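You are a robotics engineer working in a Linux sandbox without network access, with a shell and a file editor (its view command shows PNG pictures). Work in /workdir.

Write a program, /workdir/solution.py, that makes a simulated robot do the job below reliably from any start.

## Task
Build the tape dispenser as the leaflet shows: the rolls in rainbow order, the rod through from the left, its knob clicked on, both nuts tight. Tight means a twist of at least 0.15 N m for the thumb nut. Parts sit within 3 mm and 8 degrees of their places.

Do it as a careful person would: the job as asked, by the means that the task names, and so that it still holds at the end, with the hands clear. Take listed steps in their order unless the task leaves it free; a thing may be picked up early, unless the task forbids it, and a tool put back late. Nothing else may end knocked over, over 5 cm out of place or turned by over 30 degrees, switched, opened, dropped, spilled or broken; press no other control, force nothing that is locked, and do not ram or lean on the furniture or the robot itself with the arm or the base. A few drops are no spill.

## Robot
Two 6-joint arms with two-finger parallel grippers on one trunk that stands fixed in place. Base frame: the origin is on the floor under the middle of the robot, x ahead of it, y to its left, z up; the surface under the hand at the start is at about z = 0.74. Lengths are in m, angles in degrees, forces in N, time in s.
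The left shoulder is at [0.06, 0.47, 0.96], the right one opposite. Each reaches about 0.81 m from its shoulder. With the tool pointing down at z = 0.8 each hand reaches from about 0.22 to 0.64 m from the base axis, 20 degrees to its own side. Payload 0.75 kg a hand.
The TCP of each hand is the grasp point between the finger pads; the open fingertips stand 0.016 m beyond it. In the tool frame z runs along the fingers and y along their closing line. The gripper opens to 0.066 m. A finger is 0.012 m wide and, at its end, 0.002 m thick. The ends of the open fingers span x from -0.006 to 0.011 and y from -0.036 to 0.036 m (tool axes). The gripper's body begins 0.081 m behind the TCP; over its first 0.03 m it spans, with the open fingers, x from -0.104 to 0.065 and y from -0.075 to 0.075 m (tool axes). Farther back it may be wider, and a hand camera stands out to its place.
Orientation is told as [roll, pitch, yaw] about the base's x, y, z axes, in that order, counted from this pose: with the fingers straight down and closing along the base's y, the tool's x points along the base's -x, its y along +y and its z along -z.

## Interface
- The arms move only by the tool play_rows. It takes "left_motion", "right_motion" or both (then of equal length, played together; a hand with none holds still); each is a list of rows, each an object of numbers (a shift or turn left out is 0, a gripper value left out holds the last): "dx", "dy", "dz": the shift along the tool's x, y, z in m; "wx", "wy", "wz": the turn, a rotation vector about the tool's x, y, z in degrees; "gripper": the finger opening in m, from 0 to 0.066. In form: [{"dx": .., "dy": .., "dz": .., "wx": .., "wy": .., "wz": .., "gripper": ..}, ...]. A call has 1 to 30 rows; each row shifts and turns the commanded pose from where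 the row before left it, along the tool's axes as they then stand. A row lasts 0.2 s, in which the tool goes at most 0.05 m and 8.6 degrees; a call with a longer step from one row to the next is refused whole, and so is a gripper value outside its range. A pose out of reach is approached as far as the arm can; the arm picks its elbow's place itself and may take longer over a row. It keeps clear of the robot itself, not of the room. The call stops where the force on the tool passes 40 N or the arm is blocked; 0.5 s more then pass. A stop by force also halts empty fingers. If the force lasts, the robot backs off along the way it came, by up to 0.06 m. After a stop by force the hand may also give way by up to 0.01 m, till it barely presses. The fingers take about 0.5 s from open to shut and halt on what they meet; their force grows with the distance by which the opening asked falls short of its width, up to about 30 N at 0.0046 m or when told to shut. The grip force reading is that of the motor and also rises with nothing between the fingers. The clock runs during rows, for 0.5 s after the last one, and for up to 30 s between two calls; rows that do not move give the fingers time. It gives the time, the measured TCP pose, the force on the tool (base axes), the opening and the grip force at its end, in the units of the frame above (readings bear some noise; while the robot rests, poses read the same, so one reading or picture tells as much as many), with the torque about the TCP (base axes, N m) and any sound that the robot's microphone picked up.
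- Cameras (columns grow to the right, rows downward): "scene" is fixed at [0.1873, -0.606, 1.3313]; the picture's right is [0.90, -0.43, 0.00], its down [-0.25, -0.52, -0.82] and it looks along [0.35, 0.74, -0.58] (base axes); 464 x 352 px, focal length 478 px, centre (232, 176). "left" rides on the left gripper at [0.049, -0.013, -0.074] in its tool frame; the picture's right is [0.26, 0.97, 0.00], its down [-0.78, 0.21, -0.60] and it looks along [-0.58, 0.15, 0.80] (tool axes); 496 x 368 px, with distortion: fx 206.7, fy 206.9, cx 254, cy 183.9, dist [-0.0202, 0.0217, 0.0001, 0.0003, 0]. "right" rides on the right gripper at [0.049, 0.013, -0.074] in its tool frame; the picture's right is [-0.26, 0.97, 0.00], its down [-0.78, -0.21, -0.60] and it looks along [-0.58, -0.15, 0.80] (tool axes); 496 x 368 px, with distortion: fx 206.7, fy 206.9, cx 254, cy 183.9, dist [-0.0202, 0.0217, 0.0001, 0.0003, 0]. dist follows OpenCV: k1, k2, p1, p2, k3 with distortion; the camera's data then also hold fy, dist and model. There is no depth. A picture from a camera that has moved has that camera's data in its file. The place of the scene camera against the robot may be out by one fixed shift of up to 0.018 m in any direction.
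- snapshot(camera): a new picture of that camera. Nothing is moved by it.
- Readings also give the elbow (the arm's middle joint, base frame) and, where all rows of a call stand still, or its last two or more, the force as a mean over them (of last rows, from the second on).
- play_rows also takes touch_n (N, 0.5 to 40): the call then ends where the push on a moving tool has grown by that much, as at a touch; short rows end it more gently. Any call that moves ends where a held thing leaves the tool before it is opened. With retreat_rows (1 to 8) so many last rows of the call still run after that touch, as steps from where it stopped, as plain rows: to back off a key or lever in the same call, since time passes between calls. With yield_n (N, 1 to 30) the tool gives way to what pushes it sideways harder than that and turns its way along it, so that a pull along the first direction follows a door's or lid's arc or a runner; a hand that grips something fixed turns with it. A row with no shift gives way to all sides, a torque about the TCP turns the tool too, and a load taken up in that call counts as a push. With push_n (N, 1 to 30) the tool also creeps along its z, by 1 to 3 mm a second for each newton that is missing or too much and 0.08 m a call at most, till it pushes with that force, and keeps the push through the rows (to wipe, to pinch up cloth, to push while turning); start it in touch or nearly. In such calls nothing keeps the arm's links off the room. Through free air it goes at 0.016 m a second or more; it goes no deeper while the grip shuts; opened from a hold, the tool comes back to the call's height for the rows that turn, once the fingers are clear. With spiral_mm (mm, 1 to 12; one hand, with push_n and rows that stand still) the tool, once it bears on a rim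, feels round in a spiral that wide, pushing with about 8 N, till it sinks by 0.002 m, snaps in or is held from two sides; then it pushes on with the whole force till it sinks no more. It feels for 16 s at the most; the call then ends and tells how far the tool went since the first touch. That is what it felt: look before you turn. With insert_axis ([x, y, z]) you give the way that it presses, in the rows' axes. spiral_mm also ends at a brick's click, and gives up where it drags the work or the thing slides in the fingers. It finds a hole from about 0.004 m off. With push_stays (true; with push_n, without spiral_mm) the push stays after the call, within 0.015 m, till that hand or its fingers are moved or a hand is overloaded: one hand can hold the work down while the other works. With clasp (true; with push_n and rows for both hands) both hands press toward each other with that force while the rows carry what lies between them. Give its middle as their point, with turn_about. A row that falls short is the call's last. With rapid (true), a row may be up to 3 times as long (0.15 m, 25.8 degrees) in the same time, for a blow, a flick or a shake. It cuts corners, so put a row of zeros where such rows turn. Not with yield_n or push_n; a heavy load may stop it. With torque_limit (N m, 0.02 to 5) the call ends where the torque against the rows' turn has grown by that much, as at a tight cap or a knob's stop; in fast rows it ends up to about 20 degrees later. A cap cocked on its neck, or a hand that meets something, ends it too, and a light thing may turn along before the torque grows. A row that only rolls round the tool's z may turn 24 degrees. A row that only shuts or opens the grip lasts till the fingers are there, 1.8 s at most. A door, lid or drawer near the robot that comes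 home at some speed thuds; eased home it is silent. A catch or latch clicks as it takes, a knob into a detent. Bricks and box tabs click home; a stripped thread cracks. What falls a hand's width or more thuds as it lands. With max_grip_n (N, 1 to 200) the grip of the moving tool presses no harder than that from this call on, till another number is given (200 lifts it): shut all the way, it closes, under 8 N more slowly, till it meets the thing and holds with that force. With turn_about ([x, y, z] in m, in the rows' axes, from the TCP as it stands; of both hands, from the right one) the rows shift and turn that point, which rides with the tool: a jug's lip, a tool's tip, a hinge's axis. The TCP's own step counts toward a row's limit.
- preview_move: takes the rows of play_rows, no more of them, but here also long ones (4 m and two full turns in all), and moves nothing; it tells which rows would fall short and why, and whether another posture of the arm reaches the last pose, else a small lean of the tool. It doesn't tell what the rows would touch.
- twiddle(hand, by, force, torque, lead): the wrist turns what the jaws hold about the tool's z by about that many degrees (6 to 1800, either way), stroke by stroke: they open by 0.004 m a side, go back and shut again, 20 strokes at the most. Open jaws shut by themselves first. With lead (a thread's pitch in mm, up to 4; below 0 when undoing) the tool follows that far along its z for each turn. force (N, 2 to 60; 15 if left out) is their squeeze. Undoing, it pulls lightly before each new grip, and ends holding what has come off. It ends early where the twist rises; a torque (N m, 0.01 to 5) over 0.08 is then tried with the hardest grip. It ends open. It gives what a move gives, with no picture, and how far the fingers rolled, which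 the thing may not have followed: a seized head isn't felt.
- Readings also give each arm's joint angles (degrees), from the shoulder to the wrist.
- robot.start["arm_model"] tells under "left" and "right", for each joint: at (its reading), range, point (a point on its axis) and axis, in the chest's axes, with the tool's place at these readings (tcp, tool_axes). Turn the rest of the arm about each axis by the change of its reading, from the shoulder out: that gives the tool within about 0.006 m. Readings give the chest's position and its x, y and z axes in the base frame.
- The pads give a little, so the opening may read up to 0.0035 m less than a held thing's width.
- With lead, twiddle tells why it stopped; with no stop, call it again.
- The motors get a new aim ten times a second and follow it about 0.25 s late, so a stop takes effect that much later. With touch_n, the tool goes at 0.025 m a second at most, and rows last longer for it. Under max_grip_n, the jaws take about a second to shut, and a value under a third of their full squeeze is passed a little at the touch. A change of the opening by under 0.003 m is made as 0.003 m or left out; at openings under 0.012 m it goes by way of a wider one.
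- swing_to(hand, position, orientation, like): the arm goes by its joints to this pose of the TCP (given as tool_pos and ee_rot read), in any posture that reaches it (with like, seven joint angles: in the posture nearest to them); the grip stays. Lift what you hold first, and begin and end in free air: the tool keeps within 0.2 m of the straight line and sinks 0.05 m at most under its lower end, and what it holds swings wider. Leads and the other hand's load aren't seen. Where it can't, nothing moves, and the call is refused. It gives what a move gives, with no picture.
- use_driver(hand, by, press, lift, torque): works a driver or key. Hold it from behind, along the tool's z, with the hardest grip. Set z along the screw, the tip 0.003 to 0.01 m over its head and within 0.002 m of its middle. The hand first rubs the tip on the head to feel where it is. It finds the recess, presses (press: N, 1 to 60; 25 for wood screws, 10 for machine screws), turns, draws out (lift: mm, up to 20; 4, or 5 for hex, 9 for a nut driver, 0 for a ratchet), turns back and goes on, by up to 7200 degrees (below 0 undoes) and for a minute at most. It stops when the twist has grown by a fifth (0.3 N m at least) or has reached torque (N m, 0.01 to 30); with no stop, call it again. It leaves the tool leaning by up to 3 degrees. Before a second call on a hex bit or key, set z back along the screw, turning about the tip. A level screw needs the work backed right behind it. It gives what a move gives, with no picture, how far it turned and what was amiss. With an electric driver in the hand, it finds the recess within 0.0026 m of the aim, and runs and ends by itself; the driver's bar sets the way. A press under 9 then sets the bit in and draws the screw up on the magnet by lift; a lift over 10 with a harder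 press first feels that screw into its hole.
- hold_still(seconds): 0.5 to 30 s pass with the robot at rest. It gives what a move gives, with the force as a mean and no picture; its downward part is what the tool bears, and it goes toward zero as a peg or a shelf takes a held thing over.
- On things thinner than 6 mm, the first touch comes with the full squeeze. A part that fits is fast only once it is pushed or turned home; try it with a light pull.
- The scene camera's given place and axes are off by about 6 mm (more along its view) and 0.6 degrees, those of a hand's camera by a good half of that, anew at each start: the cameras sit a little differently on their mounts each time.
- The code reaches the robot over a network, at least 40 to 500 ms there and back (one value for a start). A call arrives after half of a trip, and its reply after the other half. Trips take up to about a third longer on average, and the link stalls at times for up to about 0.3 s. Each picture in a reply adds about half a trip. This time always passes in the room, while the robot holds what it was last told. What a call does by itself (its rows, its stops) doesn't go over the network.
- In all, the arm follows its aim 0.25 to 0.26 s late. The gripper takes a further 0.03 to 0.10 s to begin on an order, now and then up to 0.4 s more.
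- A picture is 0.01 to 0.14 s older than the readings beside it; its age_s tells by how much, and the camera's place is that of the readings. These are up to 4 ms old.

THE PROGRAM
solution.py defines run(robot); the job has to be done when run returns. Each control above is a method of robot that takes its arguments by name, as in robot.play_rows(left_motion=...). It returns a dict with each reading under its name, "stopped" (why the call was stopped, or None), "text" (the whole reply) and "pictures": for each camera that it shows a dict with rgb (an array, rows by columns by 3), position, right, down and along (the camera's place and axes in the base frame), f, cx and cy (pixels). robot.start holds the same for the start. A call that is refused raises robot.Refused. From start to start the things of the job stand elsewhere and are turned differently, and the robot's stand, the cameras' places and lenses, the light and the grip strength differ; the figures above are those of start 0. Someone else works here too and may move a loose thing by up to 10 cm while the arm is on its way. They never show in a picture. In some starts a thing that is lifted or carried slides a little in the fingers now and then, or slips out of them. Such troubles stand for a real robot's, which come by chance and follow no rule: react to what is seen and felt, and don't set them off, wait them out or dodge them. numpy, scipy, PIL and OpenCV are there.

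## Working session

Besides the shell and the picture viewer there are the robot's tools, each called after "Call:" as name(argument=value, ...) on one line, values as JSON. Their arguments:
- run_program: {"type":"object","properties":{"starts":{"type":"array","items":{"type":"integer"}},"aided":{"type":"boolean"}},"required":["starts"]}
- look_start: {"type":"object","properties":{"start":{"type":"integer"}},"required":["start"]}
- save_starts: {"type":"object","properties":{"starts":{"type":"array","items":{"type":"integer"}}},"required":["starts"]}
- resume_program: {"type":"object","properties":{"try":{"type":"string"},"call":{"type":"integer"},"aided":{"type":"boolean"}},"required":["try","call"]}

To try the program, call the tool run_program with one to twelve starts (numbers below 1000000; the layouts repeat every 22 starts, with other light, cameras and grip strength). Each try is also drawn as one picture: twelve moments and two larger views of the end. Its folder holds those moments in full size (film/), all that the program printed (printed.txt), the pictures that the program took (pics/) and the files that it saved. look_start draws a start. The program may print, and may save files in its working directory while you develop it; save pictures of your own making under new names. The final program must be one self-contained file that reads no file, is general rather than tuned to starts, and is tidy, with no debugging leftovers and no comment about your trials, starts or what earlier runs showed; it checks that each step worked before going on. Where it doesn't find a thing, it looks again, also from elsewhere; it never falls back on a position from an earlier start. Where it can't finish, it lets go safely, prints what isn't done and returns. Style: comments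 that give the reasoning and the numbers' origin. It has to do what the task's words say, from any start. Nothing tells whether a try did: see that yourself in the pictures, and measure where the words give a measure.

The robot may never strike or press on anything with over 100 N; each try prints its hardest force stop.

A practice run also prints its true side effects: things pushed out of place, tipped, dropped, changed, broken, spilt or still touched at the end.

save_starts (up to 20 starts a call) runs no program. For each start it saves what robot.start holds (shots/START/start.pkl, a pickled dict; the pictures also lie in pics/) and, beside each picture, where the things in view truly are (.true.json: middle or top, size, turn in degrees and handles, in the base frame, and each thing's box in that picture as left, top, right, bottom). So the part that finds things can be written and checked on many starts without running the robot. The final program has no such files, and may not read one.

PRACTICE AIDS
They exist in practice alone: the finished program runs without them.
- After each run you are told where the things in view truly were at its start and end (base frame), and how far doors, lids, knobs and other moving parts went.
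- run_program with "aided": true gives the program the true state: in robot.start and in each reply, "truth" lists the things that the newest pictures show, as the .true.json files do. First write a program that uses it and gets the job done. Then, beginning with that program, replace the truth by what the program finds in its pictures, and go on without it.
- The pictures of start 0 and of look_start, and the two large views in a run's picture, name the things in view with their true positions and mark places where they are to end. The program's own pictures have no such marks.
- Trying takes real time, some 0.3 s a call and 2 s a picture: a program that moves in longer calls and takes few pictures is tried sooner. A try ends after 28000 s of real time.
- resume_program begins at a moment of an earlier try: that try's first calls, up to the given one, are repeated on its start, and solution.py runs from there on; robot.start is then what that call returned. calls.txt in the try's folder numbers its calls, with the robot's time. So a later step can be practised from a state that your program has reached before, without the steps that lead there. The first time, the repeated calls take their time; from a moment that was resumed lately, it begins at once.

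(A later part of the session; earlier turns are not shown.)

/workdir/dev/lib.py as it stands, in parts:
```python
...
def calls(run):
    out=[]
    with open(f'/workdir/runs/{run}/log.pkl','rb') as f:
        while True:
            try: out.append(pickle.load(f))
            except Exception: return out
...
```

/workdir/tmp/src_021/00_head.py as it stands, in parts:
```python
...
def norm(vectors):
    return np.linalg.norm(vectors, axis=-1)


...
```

```bash
cd /workdir && cat > tmp/x.py <<'E'
import sys; sys.path.insert(0,'/workdir/dev')
from lib import *
L=calls('021_start33')
for n in range(105,124):
    l=L[n]; r=l['r']
    print(n,l['name'],{k:(len(v) if isinstance(v,list) else v) for k,v in l['k'].items()},r.get('time_s'),r.get('stopped'),r.get('left_tool_pos'),r.get('left_ee_rot'),r.get('left_force'), [x for x in r['text'].split('\n') if not x.startswith(('left_','right_','time_s','chest'))][:3] if l['name']!='snapshot' else '')
E
python tmp/x.py | cut -c1-420; R=021 W=160 ./p 33 84 125
```

```text
105 play_rows {'left_motion': 8} 263.5 None [0.325, 0.0579, 0.831] [-1.7, -19.3, -87.6] [-1.3, 3.2, -8.7] ["left joints allow a turn about the tool's z of: [120.0, -220.0]"]
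106 play_rows {'left_motion': 1} 265.6 None [0.3255, 0.058, 0.8319] [-1.5, -19.4, -87.9] [2.3, -3.8, 1.4] ["left joints allow a turn about the tool's z of: [120.0, -220.0]"]
107 snapshot {'camera': 'left'} None None None None None 
108 snapshot {'camera': 'right'} None None None None None 
109 play_rows {'right_motion': 30} 274.1 None [0.3253, 0.0582, 0.8316] [-1.5, -19.3, -87.8] [0.6, -0.7, 0.1] ["right joints allow a turn about the tool's z of: [230.0, -120.0]"]
110 play_rows {'right_motion': 5} 276.0 None [0.3253, 0.0583, 0.8315] [-1.5, -19.3, -87.8] [0.7, -1.4, 0.1] ["right joints allow a turn about the tool's z of: [230.0, -110.0]"]
111 snapshot {'camera': 'right'} None None None None None 
112 play_rows {'right_motion': 6} 278.7 None [0.3252, 0.0583, 0.8315] [-1.5, -19.3, -87.8] [1.1, -0.7, -0.4] ["right joints allow a turn about the tool's z of: [230.0, -110.0]"]
113 play_rows {'right_motion': 7} 281.0 None [0.3252, 0.0583, 0.8315] [-1.5, -19.3, -87.8] [0.2, -1.2, 0.3] ["right joints allow a turn about the tool's z of: [230.0, -110.0]"]
114 play_rows {'right_motion': 1, 'max_grip_n': 12} 282.8 None [0.3252, 0.0583, 0.8315] [-1.5, -19.3, -87.8] [0.0, -0.5, 0.9] ["right joints allow a turn about the tool's z of: [230.0, -110.0]"]
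115 play_rows {'right_motion': 13} 286.7 stopped in row 13 (right hand): the held thing left the tool; the commanded pose is now the measured one [0.3252, 0.0583, 0.8315] [-1.5, -19.4, -87.8] [-0.2, -1.1, 0.1] ["right joints allow a turn about the tool's z of: [230.0, -120.0]", 'stopped in row 13 (right hand): the held thing left the tool; the commanded pose is now the measured one']
116 play_rows {'left_motion': 22} 292.5 None [0.304, 0.4493, 1.0279] [1.2, -3.8, -5.0] [11.9, -2.5, 3.0] ["left joints allow a turn about the tool's z of: [170.0, -170.0]"]
117 play_rows {'right_motion': 24} 298.2 None [0.3035, 0.4504, 1.0275] [1.2, -3.6, -4.8] [7.0, -2.4, 1.0] ["right joints allow a turn about the tool's z of: [170.0, -170.0]"]
118 swing_to {'hand': 'right', 'position': 3, 'orientation': 3, 'like': 7} 299.3 None [0.3033, 0.4504, 1.0274] [1.2, -3.6, -4.8] [8.1, -0.4, 2.5] []
119 play_rows {'right_motion': 26} 305.4 None [0.3024, 0.4505, 1.0272] [1.2, -3.6, -4.8] [5.8, -0.1, 0.1] ["right joints allow a turn about the tool's z of: [220.0, -130.0]"]
120 play_rows {'left_motion': 26} 311.7 None [0.2284, 0.0937, 0.9113] [13.2, -18.6, -54.3] [-5.1, 13.8, 0.1] ["left joints allow a turn about the tool's z of: [210.0, -130.0]"]
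121 snapshot {'camera': 'left'} None None None None None 
122 snapshot {'camera': 'right'} None None None None None 
123 play_rows {'left_motion': 25} 319.1 None [0.3033, 0.4497, 1.0287] [1.2, -3.9, -5.2] [-7.7, -0.1, -6.1] ["left joints allow a turn about the tool's z of: [170.0, -170.0]"]
#85 see lr base 0.94/638 d0.1,0.0 | yellow 0.98/120 d0.8,0.6
#85 rests yellow roll [0.7 -0.1 -0.2 0.0 0.5 -0.3]
#85 == STATE t=213 cpu=31 mem=230
#85 fetch green roll left 1.8 lean 22 to base [13.0 24.0 31.0]
#87 see l roll ra 0.88/292 d0.5,0.0 | green r 0.95/58 d0.6,0.9
#90 grip green roll [-0.7 -0.4 -0.0 0.1 0.1 -0.1] width 40.7 of 42
#97 see lr base 0.97/594 d0.6,0.0 | green r 0.88/116 d0.5,0.7
#100 see lr base 0.99/471 d0.0,0.0 | green r 0.91/95 d0.2,0.1
#100 feed 0 aim [0.0 0.0 0.0] start [-0.5 -0.8 -0.4]
#103 see lr base 0.98/475 d0.2,0.0 | green r 0.94/84 d0.4,0.5
#103 gone [-0.6 -1.2 -7.7] [-1.6 3.0 8.1]
#108 see lr base 0.98/680 d0.3,0.0 | green r 0.90/105 d0.7,0.1 | yellow 0.93/102 d0.2,0.7
#108 rests green roll [-0.6 0.0 0.2 -0.0 -0.1 -0.1]
#108 == STATE t=266 cpu=33 mem=230
#108 fetch blue roll right 1.4 lean 22 to base [39.0 24.0 31.0]
#111 see r roll ra 0.99/222 d0.9,0.3 | blue ro 0.98/59 d0.2,0.2
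#114 grip blue roll [0.4 -0.7 -0.1 0.0 0.1 -0.1] width 40.4 of 42
 #115 play_rows {'stopped': 'stopped in row 13 (right hand): the held thing left the tool; the commanded pose is now the measured one'}
#122 LOW blue roll 0.26/54 [0.0 -0.0 0.0 -0.0 -0.0 -0.0]
#122 LOW blue roll 0.26/0 [0.0 -0.0 0.0 -0.0 -0.0 -0.0]
Looking again: the blue roll is not seen where it was expected
#122 == STATE trouble t=312 cpu=34 mem=230
```

```bash
cd /workdir && cat src/55_handle.py
```

```text
# ---------------------------------------------------------------------------- looking, taking and putting

# Where the left hand looks from, 0.18 m up; the right one mirrors it. Each is x, y, the lean away
# from the shoulder, the lean sideways and the roll. The varied wrist postures tell the joints' errors apart.
SURVEY = [(0.55, 0.1, 20, 0, -135), (0.4, 0.1, 40, 0, -135), (0.3, 0.1, -15, 0, -45), (0.3, 0.3, 20, -25, -45),
          (0.4, 0.3, -15, -25, 0), (0.5, 0.3, -15, 25, 90), (0.5, 0.4, 0, 0, 90), (0.55, 0.0, 40, 0, 135),
          (0.55, 0.2, 20, 25, 135), (0.4, 0.2, 40, 25, 135)]


def raised(tool, millimetres):
    """A tool pose raised without the jaws brushing against what lies between them."""
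    return shift((Z - tool[2, 1] * tool[:3, 1]) / max(1 - tool[2, 1] ** 2, 0.6) * millimetres * MM) @ tool


def above(tool):
    """A tool pose raised till the fingertips clear everything of the kit."""
    return mm(z=max(15, 58 - ((tool @ TIPS)[2, 3] - TABLE) / MM)) @ raised(tool, 20)


class Worker(Rig):
    """What is done alike for all parts."""

    def __init__(self, robot):
        super().__init__(robot)
        self.planner = Planner(self.world)
        self.surveys = 0

    def travel(self, arm, goal, ask=True):
        """Go round everything to a tool pose; the other arm is asked to make way if it is free."""
        rival = self.planner.other(arm)
        for attempt in range(8):
            path = self.planner.route(arm, goal)
            crowded = self.planner.room(arm, arm.joints_for(goal[None]), arm.width, self.world.things,
                                        rival.solids(rival.joints, rival.width)).min() < 1
            if (path is None or crowded) and ask and not self.world.load(rival):
                try:
                    self.park(rival, ask=False)
                except Trouble:  # this arm is in its way
                    self.park(arm, ask=False)
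                    self.park(rival, ask=False)
                path = self.planner.route(arm, goal)
            if path is None:
                raise Trouble(f"the {arm.name} hand finds no clear way")
            if not self.go(arm, path, 50 if attempt else 100 if self.world.load(arm) else 150, free=True)["stopped"]:
                if not arm.in_step:
                    self.swing(arm, path[-1])
                return
            if arm.joints[2] > 48:  # only a stretched arm mistakes its friction for a collision
                break
        raise Trouble(f"the {arm.name} arm is stopped on its way")

    def park(self, arm, ask=True):
        if np.abs(arm.joints - PARK).max() > 4:
            self.travel(arm, arm.pose_at(PARK), ask)

    def survey(self):
        """Look over the table with the free hands, each time from a little elsewhere, and take stock."""
        left, pictures = self.arms[0], []
        for arm in self.arms:
            if not self.surveys:
                self.swing(arm, PARK)
            self.park(arm)
        for arm in itertools.filterfalse(self.world.load, self.arms):
            self.grip(arm, WIDE)
            for x, y, lean, side, roll in SURVEY:
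                bearing = np.degrees(np.arctan2(y - left.shoulder[1], x - left.shoulder[0]))
                tool = (shift((x, y - 0.015 * (self.surveys % 3), TABLE + 0.18)) @ turn(Z, bearing) @ turn(Y, -lean)
                        @ turn(X, side) @ TOOL_DOWN @ turn(Z, roll * (1 - 0.3 * (self.surveys % 2))))
                self.go(arm, np.linspace(arm.joints, left.inverse(tool), 60), 170, free=True)
                pictures.append(self.snapshot(arm))
            self.go(arm, np.linspace(arm.joints, PARK, 60), 170, free=True)
        if not self.world.things:
            self.world.tie(pictures)
        Search(self.world, pictures).take_stock()
        self.surveys += 1

    def look(self, arms, *things):
        """Measure where some things are, with the cameras as they stand."""
        things, pictures = [thing for thing in things if thing], [self.snapshot(arm) for arm in arms]
        for thing in things:
            if Search(self.world, pictures).track(thing) is False:
                raise Trouble(f"the {thing.name} is not seen where it was expected")
        trace_look(self, pictures, things)

    def watch(self, arm, targets, tools, across):
        """Bring the other hand to where it sees the target points, clear of this one here and in the given poses.

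        Returns the hands whose cameras can be used.
        """
        observer = self.planner.other(arm)
        if self.world.load(observer):
            return [arm]
        rival = [solid for joints in (arm.joints, *map(arm.joints_for, tools)) for solid in arm.solids(joints, arm.width)]
        own = unit(targets.mean(0) - (arm.pose @ arm.mount)[:3, 3])
        for view in self.planner.viewpoints(observer, targets, rival, own, across)[:5]:
            path = self.planner.route(observer, view)
            if path is not None and not self.go(observer, path, 150, free=True)["stopped"]:
                return self.arms
        self.park(observer, ask=False)
        return [arm]

    def take(self, arm, thing, tool, width):
        """Close a hand on a thing, with a look from just above it first."""
        grasp = inv(thing.pose) @ tool
        self.travel(arm, above(tool))
        for _ in range(3):
            self.look([arm], thing.parent, thing)
            tools, planned = combine(thing.pose, SYMMETRY[thing.kind], grasp), tool
            tool = tools[angle_between(tools, tool).argmin()]
            if norm(tool[:3, 3] - planned[:3, 3]) < 6 * MM:
                break
            self.glide(arm, above(tool), 60)
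        self.descend(arm, thing, tool, width)
        self.close(arm, thing, tool, width)

    def descend(self, arm, thing, tool, width):
        """Bring the jaws round a thing; they are lined up just before they pass its top."""
        top = carry(thing.pose, thing.shape.hulls[0].corners)[:, 2].max()
        gate = raised(tool, np.clip((top - (tool @ TIPS)[2, 3]) / MM + 8, 8, 20))
        self.glide(arm, gate, 60, width=width + PLAY)
        self.settle(arm, gate, TIPS, spread((2, 1.5, 3), 2))
        self.glide(arm, tool, 30)
        self.settle(arm, tool, TIPS, spread((1.2, 0.8, 1.2), 1.2))

    def close(self, arm, thing, tool, width):
        # The jaws draw the thing to their middle and square it up; along them it stays as it lay.
        miss = twist_of(inv(arm.pose @ TIPS) @ tool @ TIPS)
        self.grip(arm, 0, max_grip_n=12 if thing.kind == "roll" and width > 30 * MM else 200)  # more makes a roll oval
        trace("   grip", thing.name, f1(miss / spread(1, 1)), "width %.1f of %.0f" % (arm.width / MM, width / MM))
        if not max(width - 5 * MM, EMPTY) < arm.width < width + 3 * MM:
            self.let_go(arm, width + PLAY)
            raise Trouble(f"the jaws did not close on the {thing.name} as they should")
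        local = TIPS @ screw(miss * (1, 0, 1, 0, 1, 0)) @ inv(tool @ TIPS) @ thing.pose
        faces = local[:3, int(thing.kind == "bar")]
        if abs(faces[1]) > 0.8:
            local = TIPS @ screw(np.r_[0, 0, 0, np.arcsin(np.cross(faces, Y)) * np.sign(faces[1])]) @ inv(TIPS) @ local
        self.world.set(thing, arm.pose @ local, ANYHOW / 50, arm)

    def let_go(self, arm, width):
        """Open just enough to be free, rise, and only then open wide."""
        self.grip(arm, width)
        self.glide(arm, [raised(arm.pose, 20), above(arm.pose)], 50, free=True)
        self.grip(arm, WIDE)

    def release(self, thing, seat, eyes):
        """Let go of a thing in its seat, and see where it has come to rest."""
        arm = thing.parent
        self.world.set(thing, seat.pose, ANYHOW / 50, seat.carrier)
        self.let_go(arm, arm.width + 6 * MM)
        neighbours = [other for other in self.world.all("roll") if 0 < norm(other.pose[:3, 3] - thing.pose[:3, 3]) < 30 * MM]
        self.look(eyes, seat.carrier, thing, *neighbours)
        trace("   rests", thing.name, f1(tw(inv(seat.pose) @ thing.pose)))

    def present(self, thing, seat, offset, spots, across=0 * X):
        """Carry a thing to an offset from its seat, and see some spots there from two sides. Returns the hands that see."""
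        arm = thing.parent
        cost, _, turned = self.planner.setting(thing, [seat])
        if cost >= UNABLE:
            raise Trouble(f"the {thing.name} cannot be put in place as it is held")
        self.world.set(thing, thing.pose @ turned, ANYHOW / 50, arm)
        self.travel(arm, seat.pose @ offset @ inv(thing.local))
        onward = blend(arm.pose, seat.pose @ inv(thing.local), np.linspace(1, 0, 6 if thing.kind == "rod" else 2, False))
        eyes = self.watch(arm, carry(seat.pose, np.array(spots) * MM), onward, seat.pose[:3, :3] @ across)
        self.look(eyes, seat.carrier, thing)
        return eyes

    def move(self, thing, stops, speed=40.0):
        self.glide(thing.parent, stops @ inv(thing.local), speed)

    def line_up(self, thing, pose, point, limits):
        self.settle(thing.parent, pose @ inv(thing.local), thing.local @ point, limits)

    def feed(self, thing, seat, before, way, point, limits, eyes, yields=False, tries=12):
        """Bring a point of a held thing from a pose before an opening a way (mm) into it; both count from the seat.

        A move scatters by about as much as the parts have play, and the forces are lost in the arm's
        friction. So it tries gently, tells from the way gone whether it is in, and else backs off and
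        tries again. yields says that the carrier or the grip may give instead, which only a look shows.
        """
        ahead, aim, origin = unit(way), EYE, seat.pose[:3, 3]

        def gone():
            return (inv(seat.pose) @ thing.pose @ point - before @ point)[:3, 3] / MM

        for attempt in range(tries):
            # A short run-up has the joints' friction acting the way it will in the push.
            self.move(thing, seat.pose @ shift(np.outer((-5 * MM, 0)[attempt == 0:], ahead)) @ aim @ before)
            if attempt % 3 == 0:
                self.look(eyes, seat.carrier, thing)
            if norm(gone()) > 9 or norm(seat.pose[:3, 3] - origin) > 15 * MM:
                break
            self.line_up(thing, seat.pose @ aim @ before, point, limits)
            trace("   feed", attempt, "aim", f1(aim[:3, 3] / MM), "start", f1(gone()))
            if norm(np.cross(gone(), ahead)) > 3.5:
                aim = EYE
                continue
            self.move(thing, shift(seat.pose[:3, :3] @ (way - gone() @ ahead * ahead) * MM) @ thing.pose, 12)
            if yields:
                self.look(eyes, seat.carrier, thing)
            trace("      gone", f1(gone()), f1(thing.parent.force))
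            if (way - gone()) @ ahead < 3.3 and norm(way - gone()) < 7 and skew(thing.kind, thing.pose, seat.pose @ before) < 8:
                return True
            # The pictures may be out by as much as the play, too, so later tries spread round the aim.
            aim = shift(np.cross(ahead, np.cross(self.world.random.normal(size=3) * limits[:3], ahead)) * min(attempt / 3, 1.5))
        return False
```

```bash
cd /workdir && cat src/60_job.py
```

```text
# ---------------------------------------------------------------------------- the job

ROUNDS = 24
NUT = 24 * MM
STROKE = np.linspace(-160, 130, 16)  # of the last joint, with some way left for the final twist
SINKING = 1.1  # so far (mm) a nut goes down in a stroke
# How far (mm) the rod is from home as its tip meets each plate.
MEETINGS = np.subtract(SLOTS, (4.5, 2, 2, 2, 2, 2, 4.5)) - SEATS["rod", "base"][0, 0, 3] / MM - ROD_TIP
ORDER = ["roll", "divider", "end plate", "rod", "knob", "bar", "nut"]  # as in the leaflet


class Job(Worker):
    """The steps of the leaflet."""

    def __init__(self, robot):
        super().__init__(robot)
        self.base = self.world.kit[0]
        self.station = None
        self.errand = None  # the part last taken, and where it was to go
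        self.troubles = Trouble, robot.Refused, ValueError, IndexError  # the last two where a fit is left without data

    def place_base(self):
        """Slide the base to where both hands can work on it, held by the web between two pockets."""
        grasps = GRASPS["base"]
        if len(self.world.all("rod", "knob")) < 2:
            raise Trouble("the rod or its knob is nowhere to be seen")
        for _ in range(6):
            way = Station(self.planner).best_way(self.station)
            self.station = way[-1]
            if Seat(None, self.station).has(self.base, 16, 8):
                return
            # A grip is good for as far along the way as its arm can follow.
            options = []
            for arm, grasp in itertools.product(self.arms, grasps.poses):
                tools = way[::3] @ grasp
                costs = self.planner.price(arm, tools, grasps.widths[0] + PLAY, lean_cost(tools), but=[self.base])
                costs[1:] += UNABLE * (np.abs(np.diff(arm.joints_for(tools), axis=0)).max(1) > 60)
                count = np.cumprod(costs < 16).sum()
                if count > 3:
                    options.append((costs[:count].max() - count, arm, grasp, way[:3 * count - 2]))
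            if not options:
                raise Trouble("no hand can slide the base")
            _, arm, grasp, leg = min(options, key=lambda option: option[0])
            trace("slide", arm.name, len(leg), len(way))
            self.park(self.planner.other(arm))
            self.take(arm, self.base, self.base.pose @ grasp, grasps.widths[0])
            self.go(arm, np.vstack([arm.joints, arm.joints_for(leg @ inv(self.base.local))]), 50)
            self.line_up(self.base, leg[-1], EYE, spread(4, 3))
            level = shift(np.r_[self.base.pose[:2, 3], TABLE]) @ turn(Z, np.degrees(np.arctan2(*self.base.pose[1::-1, 0])))
            self.release(self.base, Seat(None, level), [arm])
        raise Trouble("the base does not get to its place")

    def lay(self, thing, seat):
        """Put a thing down on the table."""
        up = inv(seat.pose) @ mm(z=50) @ seat.pose
        eyes = self.present(thing, seat, up, [(0, 0, 0), up[:3, 3] / MM])
        self.move(thing, mm(z=8) @ seat.pose)
        self.line_up(thing, mm(z=8) @ seat.pose, EYE, spread(1.5, 2))
        self.move(thing, seat.pose, 15)
        self.release(thing, seat, eyes)

    def seat_roll(self, roll, seat):
        """A roll sinks 5 mm into its pocket, which is 2 mm wider than it."""
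        eyes = self.present(roll, seat, mm(z=48), [(0, 0, -15), (0, 0, 20), (0, 0, 48)], X)
        point, limits = mm(z=-18), spread((0.6, 1.5, 2), (20, 2, 1.5))
        self.line_up(roll, seat.pose @ mm(z=48), point, 3 * limits)
        if self.feed(roll, seat, mm(z=9), -9 * Z, point, limits, eyes, yields=True):
            self.release(roll, seat, eyes)

    @staticmethod
    def low_side(thing, seat, axis, tilt):
        """Which end (+1 or -1 along an axis) of a tilted part is to go in first.

        If the arm reaches that far, it is the end away from the shoulder, as the arm drifts that way
        when it meets something. After a mishap the other end has its turn.
        """
        arm, sides = thing.parent, np.array([1, -1])
        costs = posture_cost(arm.joints_for(seat.pose @ turn(np.cross(Z, axis), sides * tilt) @ inv(thing.local)))
        outward = sides * (seat.pose[:3, :3] @ axis @ unit(seat.pose[:3, 3] - arm.shoulder))
        return sides[np.argmin(costs - 1.5 * outward * (-2) ** (thing.mishaps % 2))]

    def seat_plate(self, plate, seat):
        """A slot is 11 mm deep and has 0.8 mm of play both ways, so one corner goes in first and then finds the slot's end."""
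        side = self.low_side(plate, seat, Y, 9)
        corner = mm(0, 25 * side, PLATE_FOOT)

        def dipped(depth, inset=4, tilt=9):
            return mm(0, -inset * side, 11 - depth) @ corner @ turn(X, -side * tilt) @ inv(corner)

        eyes = self.present(plate, seat, dipped(-52), [(0, -22, -15), (0, 22, -15), (0, -15, 40), (0, 15, 40)], X)
        limits = spread((0.4, 1.5, 1.2), (2, 1.5, 0.7))
        self.move(plate, seat.pose @ dipped(-40))
        self.line_up(plate, seat.pose @ dipped(-40), corner, 3 * limits)
        for _ in range(4):
            if not self.feed(plate, seat, dipped(-2.5), -9 * Z, corner, limits, eyes):
                return
            self.move(plate, seat.pose @ [dipped(5, -1), dipped(5.5, -1, 1), dipped(7, -0.5, 0)], 15)
            trace("   plate", f1(tw(inv(seat.pose) @ plate.pose)))
            self.look(eyes, seat.carrier, plate)
            trace("   plate", f1(tw(inv(seat.pose) @ plate.pose)))
            if (inv(seat.pose) @ plate.pose @ mm(0, -25 * side, PLATE_FOOT))[2, 3] < (PLATE_FOOT + 9) * MM:
                return self.release(plate, seat, eyes)

    def seat_rod(self, rod, seat):
        """The holes leave the rod 0.9 mm all round. It is held till it lies balanced in them, and pushed the rest of the way.

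        A hand that sinks levers the tip up, out of sight, and with it the plates. So the head is carried high and the tip aimed low.
        """
        eyes = self.present(rod, seat, mm(RUN_UP["rod"]), [(-84, 0, 0), (-105, 0, 0), (-150, 0, 0), (-70, -45, -15)])
        tip, limits = mm(ROD_TIP), spread((2, 0.6, 0.6), (20, 0.5, 0.5))
        for meeting in MEETINGS[:7 if rod.mishaps % 2 else 5]:  # if pushing has failed, it is held all the way
            if not any(self.feed(rod, seat, mm(meeting - 3, 0, -low) @ tip @ turn(Y, 1) @ inv(tip), 13 * X, tip, limits, eyes, True, 2)
                       for low in (0.5, 2, 0, 3)):
                return
        self.release(rod, Seat(self.base, seat.local @ mm((inv(seat.pose) @ rod.pose)[0, 3] / MM, 0, -0.9)), eyes)
        arm = min(self.arms, key=lambda arm: self.planner.nudging(arm, rod, seat.pose).min())
        self.push_home(arm, rod)
        self.back_off(arm)
        for thing in self.world.all("rod", "roll", *PLATES):
            thing.fast = True

    def push_home(self, arm, rod):
        """Push the rod by its head with shut fingertips, one plate at a time, and leave them there."""
        home, other = Seat(self.base, SEATS["rod", "base"][0] @ mm(z=-0.9)), self.planner.other(arm)

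        def reached():
            return (inv(home.pose) @ rod.pose)[0, 3] / MM

        costs = self.planner.nudging(arm, rod, home.pose, other.solids(other.joints, other.width) if self.world.load(other) else ())
        if costs.min() >= UNABLE:
            raise Trouble("no hand can get behind the rod")
        nudge = NUDGES[costs.argmin()]
        self.grip(arm, 0)
        self.travel(arm, home.pose @ mm(reached() - 15) @ nudge)
        spots = carry(home.pose, mm((reached() - 91, -84, -40), (0, 0, -45), (0, 0, -15))[:, :3, 3])
        eyes = self.watch(arm, spots, [home.pose @ nudge], home.pose[:3, 0])
        self.look(eyes, self.base, rod)
        self.settle(arm, home.pose @ mm(reached() - 6) @ nudge, TIPS, spread(1.5, 3))
        for stop in [meeting + 8 for meeting in MEETINGS if meeting + 5 > reached()] + [1]:
            self.glide(arm, home.pose @ mm(stop) @ nudge, 15)
            pushed = (inv(home.pose) @ arm.pose @ inv(nudge) @ mm(-ROD_TIP))[0, 3] / MM + ROD_TIP
            self.world.set(rod, home.pose @ mm(min(pushed, 0)), ANYHOW / 50, self.base)
            self.look(eyes, self.base, rod)
            trace("   pushed to %.1f of %.1f, seen" % (pushed, stop), f1(tw(inv(home.pose) @ rod.pose)), f1(arm.force))
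            if reached() < stop - 5:
                self.back_off(arm)
                raise Trouble("the rod does not slide through")

    def back_off(self, arm):
        self.glide(arm, shift(-12 * MM * self.base.pose[:3, 0]) @ arm.pose, 30, free=True)
        self.glide(arm, above(arm.pose), 50, free=True)
        self.grip(arm, WIDE)

    def seat_knob(self, knob, seat):
        """The rod's tip stands 12 mm out of the last plate. The other hand backs its head against the push."""
        arm, backer = knob.parent, self.planner.other(knob.parent)
        self.present(knob, seat, mm(RUN_UP["knob"]), [(-3, 0, 0), (32, 0, 0), (-20, -45, -15)])
        self.push_home(backer, self.world.all("rod")[0])
        try:
            self.sounds = ""
            self.feed(knob, seat, mm(15, 0, -0.9), -10 * X, mm(-10), spread((2, 0.5, 0.5), (20, 1, 1)), self.arms, tries=4)
            knob.fast = self.squeeze(arm, backer)
        finally:
            self.back_off(backer)
        if knob.fast:
            self.release(knob, seat, [arm])

    def squeeze(self, pusher, backer):
        """Press the knob and the rod together, harder step by step, and tell whether it has clicked.

        It takes 9 N as the joints are asked for it, and the grip slides from 15 N on. Pressing makes the hands
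        climb, with the rod and the plates, so they bear down as well.
        """
        axis, clicked = self.base.pose[:3, 0], False
        pushes = {pusher: -axis, backer: axis}
        homes = {arm: arm.pose for arm in pushes}
        trims = {arm: 0 * Z for arm in pushes}
        for newtons in range(3, 15, 2):
            drifts = {arm: (arm.pose @ TIPS - homes[arm] @ TIPS)[:3, 3] for arm in pushes}
            closed = np.mean([drifts[arm] @ push for arm, push in pushes.items()])
            for arm, drift in drifts.items():
                trims[arm] -= 0.7 * (drift - drift @ axis * axis)
            reply = self.press({arm: newtons * (push - 0.25 * Z) for arm, push in pushes.items()},
                               {arm: shift(trims[arm] + closed * push) @ homes[arm] for arm, push in pushes.items()})
            trace("   squeeze", newtons, *(f1(self.base.pose[:3, :3].T @ v) for arm in pushes for v in (arm.force, (arm.pose - homes[arm])[:3, 3] / MM)))
            clicked = "snap" in self.sounds or "click" in self.sounds
            if clicked or reply["stopped"]:
                break
        for newtons in (4, 0):
            self.press({arm: -newtons * Z for arm in pushes})
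        return clicked

    def seat_bar(self, bar, seat):
        """The holes leave the studs 0.7 mm all round, so they are found one after the other, with the bar tilted."""
        side = self.low_side(bar, seat, X, 4.5)
        first, second = mm(side * np.flip(STUDS), 0, -6)

        def dipped(depth):  # the second hole stands 11 mm higher
            return mm(z=STUD_TOP - COLLAR_TOP - depth) @ first @ turn(Y, 4.5 * side) @ inv(first)

        eyes = self.present(bar, seat, dipped(-14), [(x, 0, 20) for x in STUDS])
        limits = spread((0.45, 0.45, 1.2), (2, 0.6, 0.4))
        if (self.feed(bar, seat, dipped(-2.5), -8.5 * Z, first, limits, eyes, yields=True)
                and self.feed(bar, seat, dipped(8.5), -8.5 * Z, second, limits, eyes, yields=True)):
            self.move(bar, seat.pose @ mm(z=(12, 1)), 15)
            self.release(bar, seat, eyes)

    def seat_nut(self, nut, seat):
        """A nut meets its stud 14 mm above its seat, and slides on till the thread takes, 6 mm above it."""
        eyes = self.present(nut, seat, mm(z=28), [(0, 0, 0), (0, 0, 6), (0, 0, 28)])
        if self.feed(nut, seat, mm(z=16.5), -9.5 * Z, mm(z=-7.5), spread((0.4, 0.4, 1.2), (1, 1, 30)), eyes):
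            self.world.all("bar")[0].fast = True
            self.release(nut, Seat(self.base, seat.local @ mm(z=6)), eyes)

    def put(self, thing, seat):
        """Each way of fitting lets go only if it has worked."""
        fit = {"roll": self.seat_roll, "divider": self.seat_plate, "end plate": self.seat_plate, "rod": self.seat_rod,
               "knob": self.seat_knob, "bar": self.seat_bar, "nut": self.seat_nut}[thing.kind] if seat.carrier else self.lay
        fit(thing, seat)
        if thing.parent in self.arms:
            raise Trouble(f"the {thing.name} does not go home")

    def clear_beam(self):
        """Draw the base away from the robot by the bar, if it has come too near for the nuts to be turned."""
        lack = NEAREST_STUD - (self.base.pose @ SEATS["nut", "base"])[:, 0, 3].min()
        for bar in self.world.all("bar") * int(lack > 0):
            arm, (costs, tools) = min(self.planner.takes(bar).items(), key=lambda take: take[1][0].min())
            self.take(arm, bar, tools[costs.argmin()], GRASPS["bar"].widths[costs.argmin()])
            away = shift((lack + 0.01) * X)
            self.move(bar, away @ bar.pose, 20)
            self.world.set(self.base, away @ self.base.pose, ON_TABLE)
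            self.release(bar, Seat(self.base, SEATS["bar", "base"][0]), [arm])

    def tighten(self, nut, seat):
        """Run a nut down with strokes of the last joint, whose axis is brought onto the nut's."""
        def tools(arm):
            joints = np.tile(arm.joints_for(shift(nut.pose[:3, 3]) @ mm(z=FINGERTIP) @ TOOL_DOWN), (len(STROKE), 1))
            joints[:, 5] = arm.side * STROKE
            return arm.pose_at(joints)

        self.clear_beam()
        arm = min(self.arms, key=lambda arm: self.planner.price(arm, tools(arm), NUT + PLAY, but=[nut]).mean()
                  + self.world.random.uniform(0, 2 * nut.mishaps))
        self.errand = nut, seat
        self.park(self.planner.other(arm))
        self.travel(arm, above(tools(arm)[0]))
        self.look([arm], self.base, nut)
        height = (inv(seat.pose) @ nut.pose)[2, 3] / MM
        self.descend(arm, nut, tools(arm)[0], NUT)
        for _ in range(14):
            self.settle(arm, tools(arm)[0], mm(z=FINGERTIP), spread((0.8, 0.8, 1.2), (0.8, 0.8, 10)))
            if norm((arm.pose @ TIPS - tools(arm)[0] @ TIPS)[:3, 3]) > 2.2 * MM:  # the jaws' edges would flip it away
                self.glide(arm, mm(z=(8, 0)) @ tools(arm)[0], 30)
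                continue
            self.grip(arm, 0, max_grip_n=200)
            if arm.width < NUT - 4 * MM:
                break
            trace("   stroke", f1(tw(inv(seat.pose) @ nut.pose)[:3]), "hand", f1(tw(inv(tools(arm)[0]) @ arm.pose)), "%.1f" % (arm.width / MM))
            held = shift((inv(arm.pose) @ nut.pose)[:3, 3] * (1, 0, 1))
            self.press({arm: -5 * Z})
            seated = self.twist(arm, STROKE[-1], 8 if height > 1.5 else 4, torque_limit=0.2)
            if seated:
                self.press({arm: -12 * Z})
                nut.fast = self.twist(arm, min(arm.side * arm.joints[5] + 45, HIGHEST[5]), 1.5, torque_limit=0.35)
            self.press({arm: 0 * Z})
            # The base is light, so it has followed the hand.
            height = 0 if seated else max(height - SINKING, 0)
            self.world.set(self.base, shift((arm.pose @ held - seat.pose)[:3, 3] * (1, 1, 0)) @ self.base.pose, ON_TABLE / 4)
            self.world.set(nut, seat.pose @ mm(z=height), ANYHOW / 50, self.base)
            if seated:
                break
            self.grip(arm, NUT + PLAY)
            self.twist(arm, STROKE[0], 8)
            self.look([arm], nut)
        self.let_go(arm, arm.width + 6 * MM)
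        self.look([arm], self.base, nut)
        trace("   nut", f1(tw(inv(seat.pose) @ nut.pose)[:3]))
        nut.fast = nut.fast and seat.has(nut, 2.8, 15)
        if not nut.fast:
            raise Trouble("a nut is not tight yet")

    def twist(self, arm, end, step, **options):
        """Roll the last joint to an angle, counted clockwise, by a step a row. Tells whether the torque stopped it."""
        degrees = end - arm.side * arm.joints[5]
        rolls = np.linspace(0, degrees, int(abs(degrees) / step) + 2)[1:]
        reply = self.play({arm: arm.inverse(arm.command) + np.outer(rolls, arm.side * np.eye(6)[5])}, **options)
        trace("      twist %.0f" % degrees, "q6 %.0f" % arm.joints[5], reply[arm.name + "_wrist_torque"], f1(arm.force))
        return "torque" in str(reply["stopped"])

    def open_seats(self, kind):
        """The seats on the base that still lack their part of this kind, and the parts that are not in place."""
        seats, things = [], self.world.all(kind)
        for number, local in enumerate(SEATS[kind, "base"]):
            seat = Seat(self.base, local)
            there = [thing for thing in things if thing.parent is self.base and thing.number in (None, number)
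                     and (seat.has(thing, 13, 30) if thing.fast or kind == "nut" else seat.has(thing) and kind not in RUN_UP)]
            if there:
                things.remove(there[0])
            else:
                seats.append(seat)
        return seats, things

    def fetch(self, kind, seats, things):
        """Bring one part to its seat, or at least to where it can be taken better."""
        if not things:
            raise Trouble(f"a {kind} is nowhere to be seen")
        things = [thing for thing in things if self.base.shape.hulls[0].distance(
            (inv(self.base.pose) @ thing.pose)[:3, 3] * (1, 1, 0)) < 10 * MM] or things  # what lies on the base is in the way
        if kind == "roll":
            # A roll whose pocket holds another one has to wait for that to go.
            free = [roll for roll in things if not any(
                Seat(self.base, SEATS[kind, "base"][roll.number]).has(other, 15, 181) for other in things if other is not roll)]
            thing = min(free or things, key=lambda roll: min(take[0].min() for take in self.planner.takes(roll).values()))
            seat = Seat(self.base, SEATS[kind, "base"][thing.number])
        else:
            thing, seat = self.planner.pairing(things, seats)
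        for _ in range(4):
            cost, arm, tool, width, place = self.planner.transfer(thing, seat)
            trace("fetch", thing.name, arm.name, "%.1f" % cost, "lean %.0f" % tilt_of(tool), "to", place.carrier and place.carrier.name, f1(place.local[:3, 3] / MM))
            if cost >= UNABLE:
                raise Trouble(f"no hand can take the {thing.name}")
            self.errand = thing, place
            self.take(arm, thing, tool, width)
            self.withdraw(arm, 15)
            if place is None:
                self.shed(thing)
                raise Trouble(f"the {thing.name} had to be laid out anew")
            self.put(thing, place)
            if place is seat:
                return

    def step(self):
        """Do the first thing that is not done. False if there is none."""
        for seat, nut in itertools.product(SEATS["nut", "base"], self.world.all("nut")):
            if not nut.fast and Seat(self.base, seat).has(nut, 13, 30):
                self.tighten(nut, Seat(self.base, seat))
                return True
        for kind in ORDER:
            seats, things = self.open_seats(kind)
            if seats:
                self.fetch(kind, seats, things)
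                return True
        return False

    def withdraw(self, arm, farther=0):
        """Take a hand out of the work, with the part that it holds, by the way it came."""
        thing = self.world.load(arm)

        def engaged():
            """The way (mm) that the rod or the knob has to go to be clear of the base, or 0."""
            offset = (inv(self.base.pose @ SEATS[thing.kind, "base"][0]) @ thing.pose)[:3, 3] / MM
            return (RUN_UP[thing.kind] - offset[0]) * (norm(offset[1:]) < 15 and -0.2 < offset[0] / RUN_UP[thing.kind] < 0.93)

        stuck = thing is self.base
        if thing and thing.kind in RUN_UP and engaged():
            self.glide(arm, shift(engaged() * MM * self.base.pose[:3, 0]) @ arm.pose, 20, free=True)
            stuck = abs(engaged()) > 22
        if stuck:
            self.world.forget(thing)
            self.let_go(arm, arm.width + 6 * MM)
        if farther or arm.pose[2, 3] < TABLE + 0.085:
            self.glide(arm, mm(z=farther) @ above(arm.pose), 40, free=True)

    def unload(self, thing, attempt):
        """Get rid of a part that is still held after some trouble: in its place, else where it can be taken anew."""
        if attempt > 3:
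            return self.shed(thing)
        if attempt == 2:
            self.survey()
        places = [self.errand[1]] if attempt < 3 else self.planner.stopovers(thing)
        places = [place for place in places if place and place.carrier in (None, *self.world.things)]
        cost, place, _ = self.planner.setting(thing, places) if places else (UNABLE, None, None)
        return self.put(thing, place) if cost < UNABLE else self.unload(thing, attempt + 1)

    def shed(self, thing):
        """Lower a part onto the bare mat as it hangs in the hand, without needing to see it."""
        arm, hanging = thing.parent, thing.pose.copy()
        hanging[:3, 3] = 0
        hanging[2, 3] = -carry(hanging, thing.shape.inset(0))[:, 2].min()
        for margin in (0.04, 0.02, 0.005):
            tools = self.planner.free_spots(thing, hanging, np.arange(0, 360, 45), margin) @ inv(thing.local)
            costs = self.planner.price(arm, tools, WIDE, 20 * norm(tools[:, :2, 3] - (0.4, 0)))
            if costs.min(initial=UNABLE) < UNABLE:
                self.travel(arm, mm(z=50) @ tools[costs.argmin()])
                self.glide(arm, tools[costs.argmin()], 20)
                self.world.forget(thing)
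                return self.let_go(arm, WIDE)
        raise Trouble(f"there is no room to put the {thing.name} down")

    def build(self):
        """Work through the leaflet. After any trouble, and at the end, everything is looked over anew."""
        attempt = 0
        for _ in range(ROUNDS):
            try:
                for arm in sorted(self.arms, key=lambda arm: bool(self.world.load(arm))):
                    self.withdraw(arm)
                    if self.world.load(self.planner.other(arm)):
                        with suppress(Trouble):
                            self.park(arm)
                for thing in filter(None, map(self.world.load, self.arms)):
                    attempt += 1
                    self.unload(thing, attempt)
                attempt = 0
                self.survey()
                trace_state(self, "survey")
                if self.base not in self.world.things:
                    raise Trouble("the base is nowhere to be seen")
                if not any(thing.parent is self.base for thing in self.world.things):
                    self.place_base()
                if not self.step():
                    return
                for _ in KIT * 2:
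                    trace_state(self, "")
                    if not self.step():
                        break
            except self.troubles as trouble:
                print("Looking again:", trouble)
                trace_trouble(self, trouble)
                if self.errand:
                    self.errand[0].mishaps += 1

    def leave(self):
        """Put down what is still held, take the hands away, and tell what is not done."""
        for arm in self.arms:
            with suppress(*self.troubles):
                self.withdraw(arm)
                if self.world.load(arm):
                    self.shed(self.world.load(arm))
                self.park(arm)
        undone = [f"{len(seats)} x {kind} not in place" for kind in ORDER for seats in self.open_seats(kind)[:1] if seats]
        undone += ["a nut not tight" for thing in self.world.kit if thing.kind == "nut" and not thing.fast]
        print("Not done: " + ", ".join(undone) if undone else "The dispenser is built.")


def run(robot):
    job = Job(robot)
    job.build()
    job.leave()
```

```bash
cd /workdir && grep -h "stopped" runs/021_*/out.txt runs/019_*/out.txt runs/020_*/out.txt | grep -v torque | sed 's/#[0-9]*//; s/row [0-9]*/row/' | cut -c1-110 | sort | uniq -c; cat > tmp/x.py <<'E'
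import sys; sys.path.insert(0,'/workdir/dev')
from lib import *
for d in sorted(glob.glob('runs/019_*')+glob.glob('runs/02[01]_*')):
    L=calls(d[5:])
    for n,l in enumerate(L):
        s=str(l['r'].get('stopped'))
        if 'left the tool' in s:
            a='right' if 'right hand' in s else 'left'
            print(d,n,[ '%.1f'%(x['r'][a+'_width']*1000) for x in L[n-2:n+6] if a+'_width' in x['r']], [ '%.1f'%(x['r'][a+'_grip_force']) for x in L[n-2:n+6] if a+'_width' in x['r']], l['r'].get('heard'))
E
python tmp/x.py; R=021 W=150 ./p 24 975 1002; echo; R=021 W=150 ./p 33 1270 1300
```

```text
      2     play_rows {'stopped': "stopped in row (right hand): the arm was blocked (hand on the robot's body); the co
      2     play_rows {'stopped': 'stopped in row (left hand): the force on the tool passed its limit at 40 N (the rea
      2     play_rows {'stopped': 'stopped in row (left hand): the held thing left the tool; the commanded pose is now
      1     play_rows {'stopped': 'stopped in row (right hand): the force on the tool passed its limit at 40 N (the re
      3     play_rows {'stopped': 'stopped in row (right hand): the held thing left the tool; the commanded pose is no
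      1     swing_to {'stopped': 'stopped (left hand): the arm was blocked (arm near the other arm); the commanded pos
runs/019_start26 749 ['20.4', '20.4', '0.0', '0.0', '0.0', '0.0', '0.0'] ['33.0', '32.9', '25.7', '26.2', '26.0', '25.7', '25.8'] thud
runs/019_start30 630 ['10.9', '15.1', '0.0', '0.0', '0.0', '0.0', '66.1', '66.1'] ['24.9', '24.7', '19.8', '19.4', '19.0', '19.3', '0.2', '0.0'] None
runs/019_start40 966 ['33.0', '23.7', '0.0'] ['0.1', '26.4', '20.4'] None
runs/021_start33 115 ['51.2', '40.4', '19.6', '0.0', '0.0', '0.0', '0.0', '0.0'] ['0.0', '12.3', '0.1', '8.4', '8.8', '8.7', '9.0', '8.2'] None
runs/021_start34 229 ['2.7', '2.7', '0.0', '0.0', '0.0', '0.0', '0.0', '0.0'] ['33.2', '32.7', '22.4', '22.4', '22.9', '23.2', '22.9', '23.4'] None
#976 stroke [0.4 -0.5 0.3] hand [0.6 -0.5 0.2 -0.2 -1.1 0.1] 22.0
#980 twist 290 q6 -129 [-0.4, -0.09, 0.16] [-3.0 0.4 10.8]
#984 twist -289 q6 160 [-0.11, 0.02, 0.04] [2.4 -2.2 -1.5]
#985 see l nut 0.79/39 d1.6,0.5 > d2.5,2.4
#989 stroke [0.5 -1.3 0.2] hand [0.1 0.1 0.9 0.3 -0.3 0.1] 23.8
 #992 play_rows {'stopped': 'stopped in row 16 (left hand): the torque grew by the amount asked; the commanded pose is now the measured 
#992 twist 290 q6 -17 [0.38, 0.24, -0.15] [3.3 -7.5 1.5]
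 #994 play_rows {'stopped': 'stopped in row 12 (left hand): the torque grew by the amount asked; the commanded pose is now the measured 
#994 twist 45 q6 -31 [-0.07, -0.12, -0.1] [-1.6 3.8 -0.1]
#999 LOW base 0.48/220 [-0.5 -0.1 0.0 -0.0 0.0 0.3]
#999 LOW base 0.48/0 [-0.5 -0.1 0.0 -0.0 0.0 0.3]
Looking again: the base is not seen where it was expected
#999 == STATE trouble t=2225 cpu=70 mem=292

#1271 stroke [-0.0 -0.2 0.5] hand [0.1 0.3 1.1 -0.1 0.5 -0.4] 23.8
#1275 twist 290 q6 129 [-0.22, 0.22, 0.06] [0.7 0.8 8.4]
#1279 twist -289 q6 -159 [0.1, 0.0, -0.06] [-1.5 -3.1 -1.3]
#1280 see r nut 0.95/39 d0.9,0.5
#1288 stroke [0.4 -0.0 0.4] hand [0.1 0.0 1.6 -0.1 0.4 0.0] 24.0
 #1291 play_rows {'stopped': 'stopped in row 18 (right hand): the torque grew by the amount asked; the commanded pose is now the measured
#1291 twist 290 q6 26 [-0.28, 0.25, -0.19] [1.5 5.2 1.0]
#1294 twist 45 q6 68 [0.24, -0.12, 0.47] [-1.1 2.7 18.5]
#1299 see r base 0.60/450 d1.1,0.5 > d4.5,0.4 | nut 0.95/38 d0.2,0.2
#1299 nut [-0.2 0.1 0.1]
Looking again: a nut is not tight yet
#1299 == STATE trouble t=2723 cpu=89 mem=277
```

```bash
cd /workdir && cat > tmp/nt.py <<'E'
import sys; sys.path.insert(0,'/workdir/dev')
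from lib import *
for d in sorted(glob.glob('runs/%s_*'%sys.argv[1])):
    L=calls(d[5:]); print(d[5:],'heard:',[(n,l['r']['heard']) for n,l in enumerate(L) if l['r'].get('heard')])
    def by(n): return next(t for k in range(n,-1,-1) for t in L[k]['r'].get('truth',[]) if t['name']=='dispenser base')
    for n,l in enumerate(L):
        if l['k'].get('torque_limit',0)>.3:
            a='right' if 'right_motion' in l['k'] else 'left'
            print('  ',n,a[0],'q6',[L[k]['r'][a+'_joint angles'][6] for k in range(n-2,n+2)],'tz',[L[k]['r'][a+'_wrist_torque'][2] for k in range(n-3,n+2)],'yaw',[by(k)['yaw'] for k in (n-3,n-2,n,n+5)],'stop' if l['r']['stopped'] else '----')
E
python tmp/nt.py 021; grep -n "> d" dev/*.py src/* | head -3
```

```text
Traceback (most recent call last):
  File "/workdir/tmp/nt.py", line 2, in <module>
    from lib import *
  File "/workdir/dev/lib.py", line 11, in <module>
    for _f in sorted(glob.glob('/workdir/src/*.py')): exec(compile(open(_f).read(),_f,'exec'))
                                                      ~~~~^^^^^^^^^^^^^^^^^^^^^^^^^^^^^^^^^^^^
  File "/workdir/src/00_head.py", line 12, in <module>
    from scipy.linalg import block_diag
  File "scipy/linalg/_cythonized_array_utils.pyx", line 11, in init scipy.linalg._cythonized_array_utils
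  File "/workdir/tmp/nt.py", line 4, in <module>
    L=calls(d[5:]); print(d[5:],'heard:',[(n,l['r']['heard']) for n,l in enumerate(L) if l['r'].get('heard')])
      ^^^^^
NameError: name 'calls' is not defined
```

```bash
cd /workdir && mv tmp/nt.py tmp/nuts.py; python tmp/nuts.py 021 | cut -c1-260; cat p
```

```text
021_start22 heard: [(616, 'snap')]
   774 l q6 [-4.3, -3.7, -6.3, -6.3] tz [0.14, -0.26, -0.07, -0.08, 0.0] yaw [-98.0, -99.0, -99.0, -99.0] stop
   900 l q6 [-16.0, -15.3, -39.0, -39.0] tz [0.07, -0.17, 0.07, -0.11, -0.1] yaw [-101.0, -101.0, -101.0, -101.0] stop
021_start24 heard: [(655, 'snap')]
   849 l q6 [-5.8, -5.4, -25.4, -25.3] tz [0.12, -0.04, 0.12, -0.04, 0.05] yaw [90.0, 90.0, 90.0, 90.0] stop
   994 l q6 [-17.1, -16.3, -30.7, -30.5] tz [0.12, -0.15, 0.08, -0.1, -0.07] yaw [89.0, 89.0, 89.0, 89.0] stop
021_start29 heard: [(803, 'snap')]
   980 r q6 [44.8, 44.6, 48.5, 48.5] tz [0.14, -0.06, -0.14, -0.07, -0.05] yaw [-109.0, -109.0, -109.0, -109.0] stop
   1096 r q6 [15.3, 14.2, 16.0, 15.7] tz [0.16, -0.35, -0.13, -0.23, -0.06] yaw [-109.0, -110.0, -110.0, -110.0] stop
021_start31 heard: [(586, 'snap')]
   765 l q6 [-28.9, -27.9, -50.5, -50.2] tz [0.07, -0.17, -0.06, -0.24, -0.14] yaw [-119.0, -119.0, -119.0, -119.0] stop
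   907 r q6 [26.0, 25.5, 44.5, 44.5] tz [0.09, -0.15, 0.0, 0.04, -0.06] yaw [-117.0, -117.0, -117.0, -117.0] stop
021_start33 heard: [(897, 'snap')]
   1158 l q6 [-46.4, -46.0, -48.6, -48.6] tz [0.13, -0.31, -0.11, -0.11, -0.06] yaw [-89.0, -90.0, -90.0, -90.0] stop
   1293 r q6 [25.7, 25.0, 67.0, 68.2] tz [0.0, -0.19, 0.06, 0.39, 0.47] yaw [-89.0, -89.0, -89.0, -90.0] ----
   1294 r q6 [25.0, 67.0, 68.2, 68.6] tz [-0.19, 0.06, 0.39, 0.47, -0.2] yaw [-89.0, -89.0, -90.0, -90.0] ----
   1370 l q6 [124.0, 124.6, 121.8, 121.9] tz [-0.04, -0.13, -0.03, 0.04, 0.05] yaw [-90.0, -91.0, -91.0, -91.0] stop
021_start34 heard: [(657, 'snap')]
   829 r q6 [38.3, 37.2, 46.8, 46.8] tz [0.09, -0.22, 0.06, 0.03, 0.0] yaw [-84.0, -84.0, -84.0, -84.0] stop
   957 r q6 [-24.6, -25.5, -5.1, -5.1] tz [0.07, -0.17, -0.02, -0.04, -0.06] yaw [-82.0, -82.0, -82.0, -82.0] stop
021_start35 heard: [(536, 'snap')]
   709 l q6 [-16.1, -15.8, -17.7, -17.6] tz [0.13, -0.22, -0.1, -0.14, -0.1] yaw [-84.0, -84.0, -84.0, -84.0] stop
   839 r q6 [23.8, 23.0, 26.0, 25.9] tz [0.1, -0.2, -0.14, -0.03, -0.06] yaw [-85.0, -86.0, -86.0, -86.0] stop
021_start41 heard: [(714, 'snap')]
   888 l q6 [-30.7, -30.7, -51.4, -51.2] tz [0.16, -0.13, -0.08, 0.07, 0.12] yaw [87.0, 86.0, 86.0, 86.0] stop
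   1012 l q6 [-11.9, -11.5, -35.8, -35.8] tz [0.1, -0.32, -0.05, -0.14, -0.12] yaw [87.0, 87.0, 87.0, 87.0] stop
#!/bin/bash
# p start from to: lines of the latest run's log
d=$(ls -d /workdir/runs/${R:-*}_start$1 | tail -1); grep -v ' stock ' $d/out.txt | sed 's/  */ /g' | awk -v a=$2 -v b=$3 '{if (match($0,/#[0-9]+/)) n=substr($0,RSTART+1,RLENGTH-1)+0; if (n>=a && n<=b) print}' | sed -E "s/play_rows \{.(left|right) hand out of reach[^(]*\(row [0-9]+: /REACH /; s/ \| [a-z ]+ [0-9.]+\/0 / > /g" | awk '{k=($2=="REACH"); if (!(k&&p)) print; p=k}' | cut -c1-${W:-150}
```

```bash
cd /workdir && cat > tmp/nuts2.py <<'E'
import sys; sys.path.insert(0,'/workdir/dev')
from lib import *
for d in sorted(glob.glob('runs/%s_*'%sys.argv[1])):
    L=calls(d[5:]); out=[]
    for n,l in enumerate(L):
        if l['k'].get('max_grip_n')==200 and any('torque_limit' in x['k'] for x in L[n:n+3]):
            a='right' if 'right_motion' in l['k'] else 'left'; s=1 if a=='right' else -1
            e=next(k for k in range(n+1,len(L)) if 'gripper' in L[k]['k'].get(a+'_motion',[{}])[0])
            def nut(rng):
                for k in rng:
                    T=[t for t in L[k]['r'].get('truth',[]) if 'nut' in t['name'] and norm(np.subtract(t['centre'],l['r'][a+'_tool_pos']))<.06] if L[k]['name']=='snapshot' else []
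                    if T: return T[0]
            t0,t1=nut(range(n,n-25,-1)),nut(range(e,min(e+9,len(L))))
            roll=s*(L[e-1]['r'][a+'_joint angles'][6]-l['r'][a+'_joint angles'][6]); st=any(L[k]['r']['stopped'] for k in range(n,e))
            if t0 and t1: out.append(('%s*roll%.0f slip%.0f z%.1f g%.0f'%(a[0],roll,(roll-(t0['yaw']-t1['yaw'])+180)%360-180,t1['centre'][2]*1000-740,l['r'][a+'_grip_force'])) if st else '%.0f'%((roll-(t0['yaw']-t1['yaw'])+180)%360-180))
            else: out.append('?*' if st else '?')
    print(d[5:],' '.join(out))
E
python tmp/nuts2.py 021
```

```text
021_start22 ? ? ? ? ? ? ? ?* ? ? ? ? ? ? ? ?*
021_start24 ? ? ? ? ? ? ? ?* ? ? ? ? ? ? ? ?*
021_start29 ? ? ? ? ? ? ? ?* ? ? ? ? ? ? ? ?*
021_start31 ? ? ? ? ? ? ? ?* ? ? ? ? ? ? ? ?*
021_start33 ? ? ? ? ? ? ? ?* ? ? ? ? ? ? ? ?* ?*
021_start34 ? ? ? ? ? ? ? ?* ? ? ? ? ? ? ? ?*
021_start35 ? ? ? ? ? ? ? ?* ? ? ? ? ? ? ? ?*
021_start41 ? ? ? ? ? ? ? ?* ? ? ? ? ? ? ? ?*
```

```bash
cd /workdir && cat > tmp/x.py <<'E'
import sys; sys.path.insert(0,'/workdir/dev')
from lib import *
L=calls('021_start33')
for n in (1280,1299):
    print(L[n]['name'],[t['name'] for t in L[n]['r'].get('truth',[])])
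for n,l in enumerate(L):
    T=[t for t in l['r'].get('truth',[]) if 'nut' in t['name']]
    if T and n>1000: print(n,T[0]) if n>1410 else print(n,end=' ')
E
python tmp/x.py | cut -c1-700
```

```text
snapshot ['dispenser base', 'end plate', 'end plate', 'divider', 'divider', 'divider', 'divider', 'divider', 'spotted tape roll', 'spotted tape roll', 'spotted tape roll', 'spotted tape roll', 'spotted tape roll', 'spotted tape roll', 'dispenser rod', 'tear bar']
snapshot ['dispenser base', 'end plate', 'end plate', 'divider', 'divider', 'divider', 'divider', 'divider', 'spotted tape roll', 'spotted tape roll', 'spotted tape roll', 'spotted tape roll', 'spotted tape roll', 'spotted tape roll', 'dispenser rod', 'tear bar']
```

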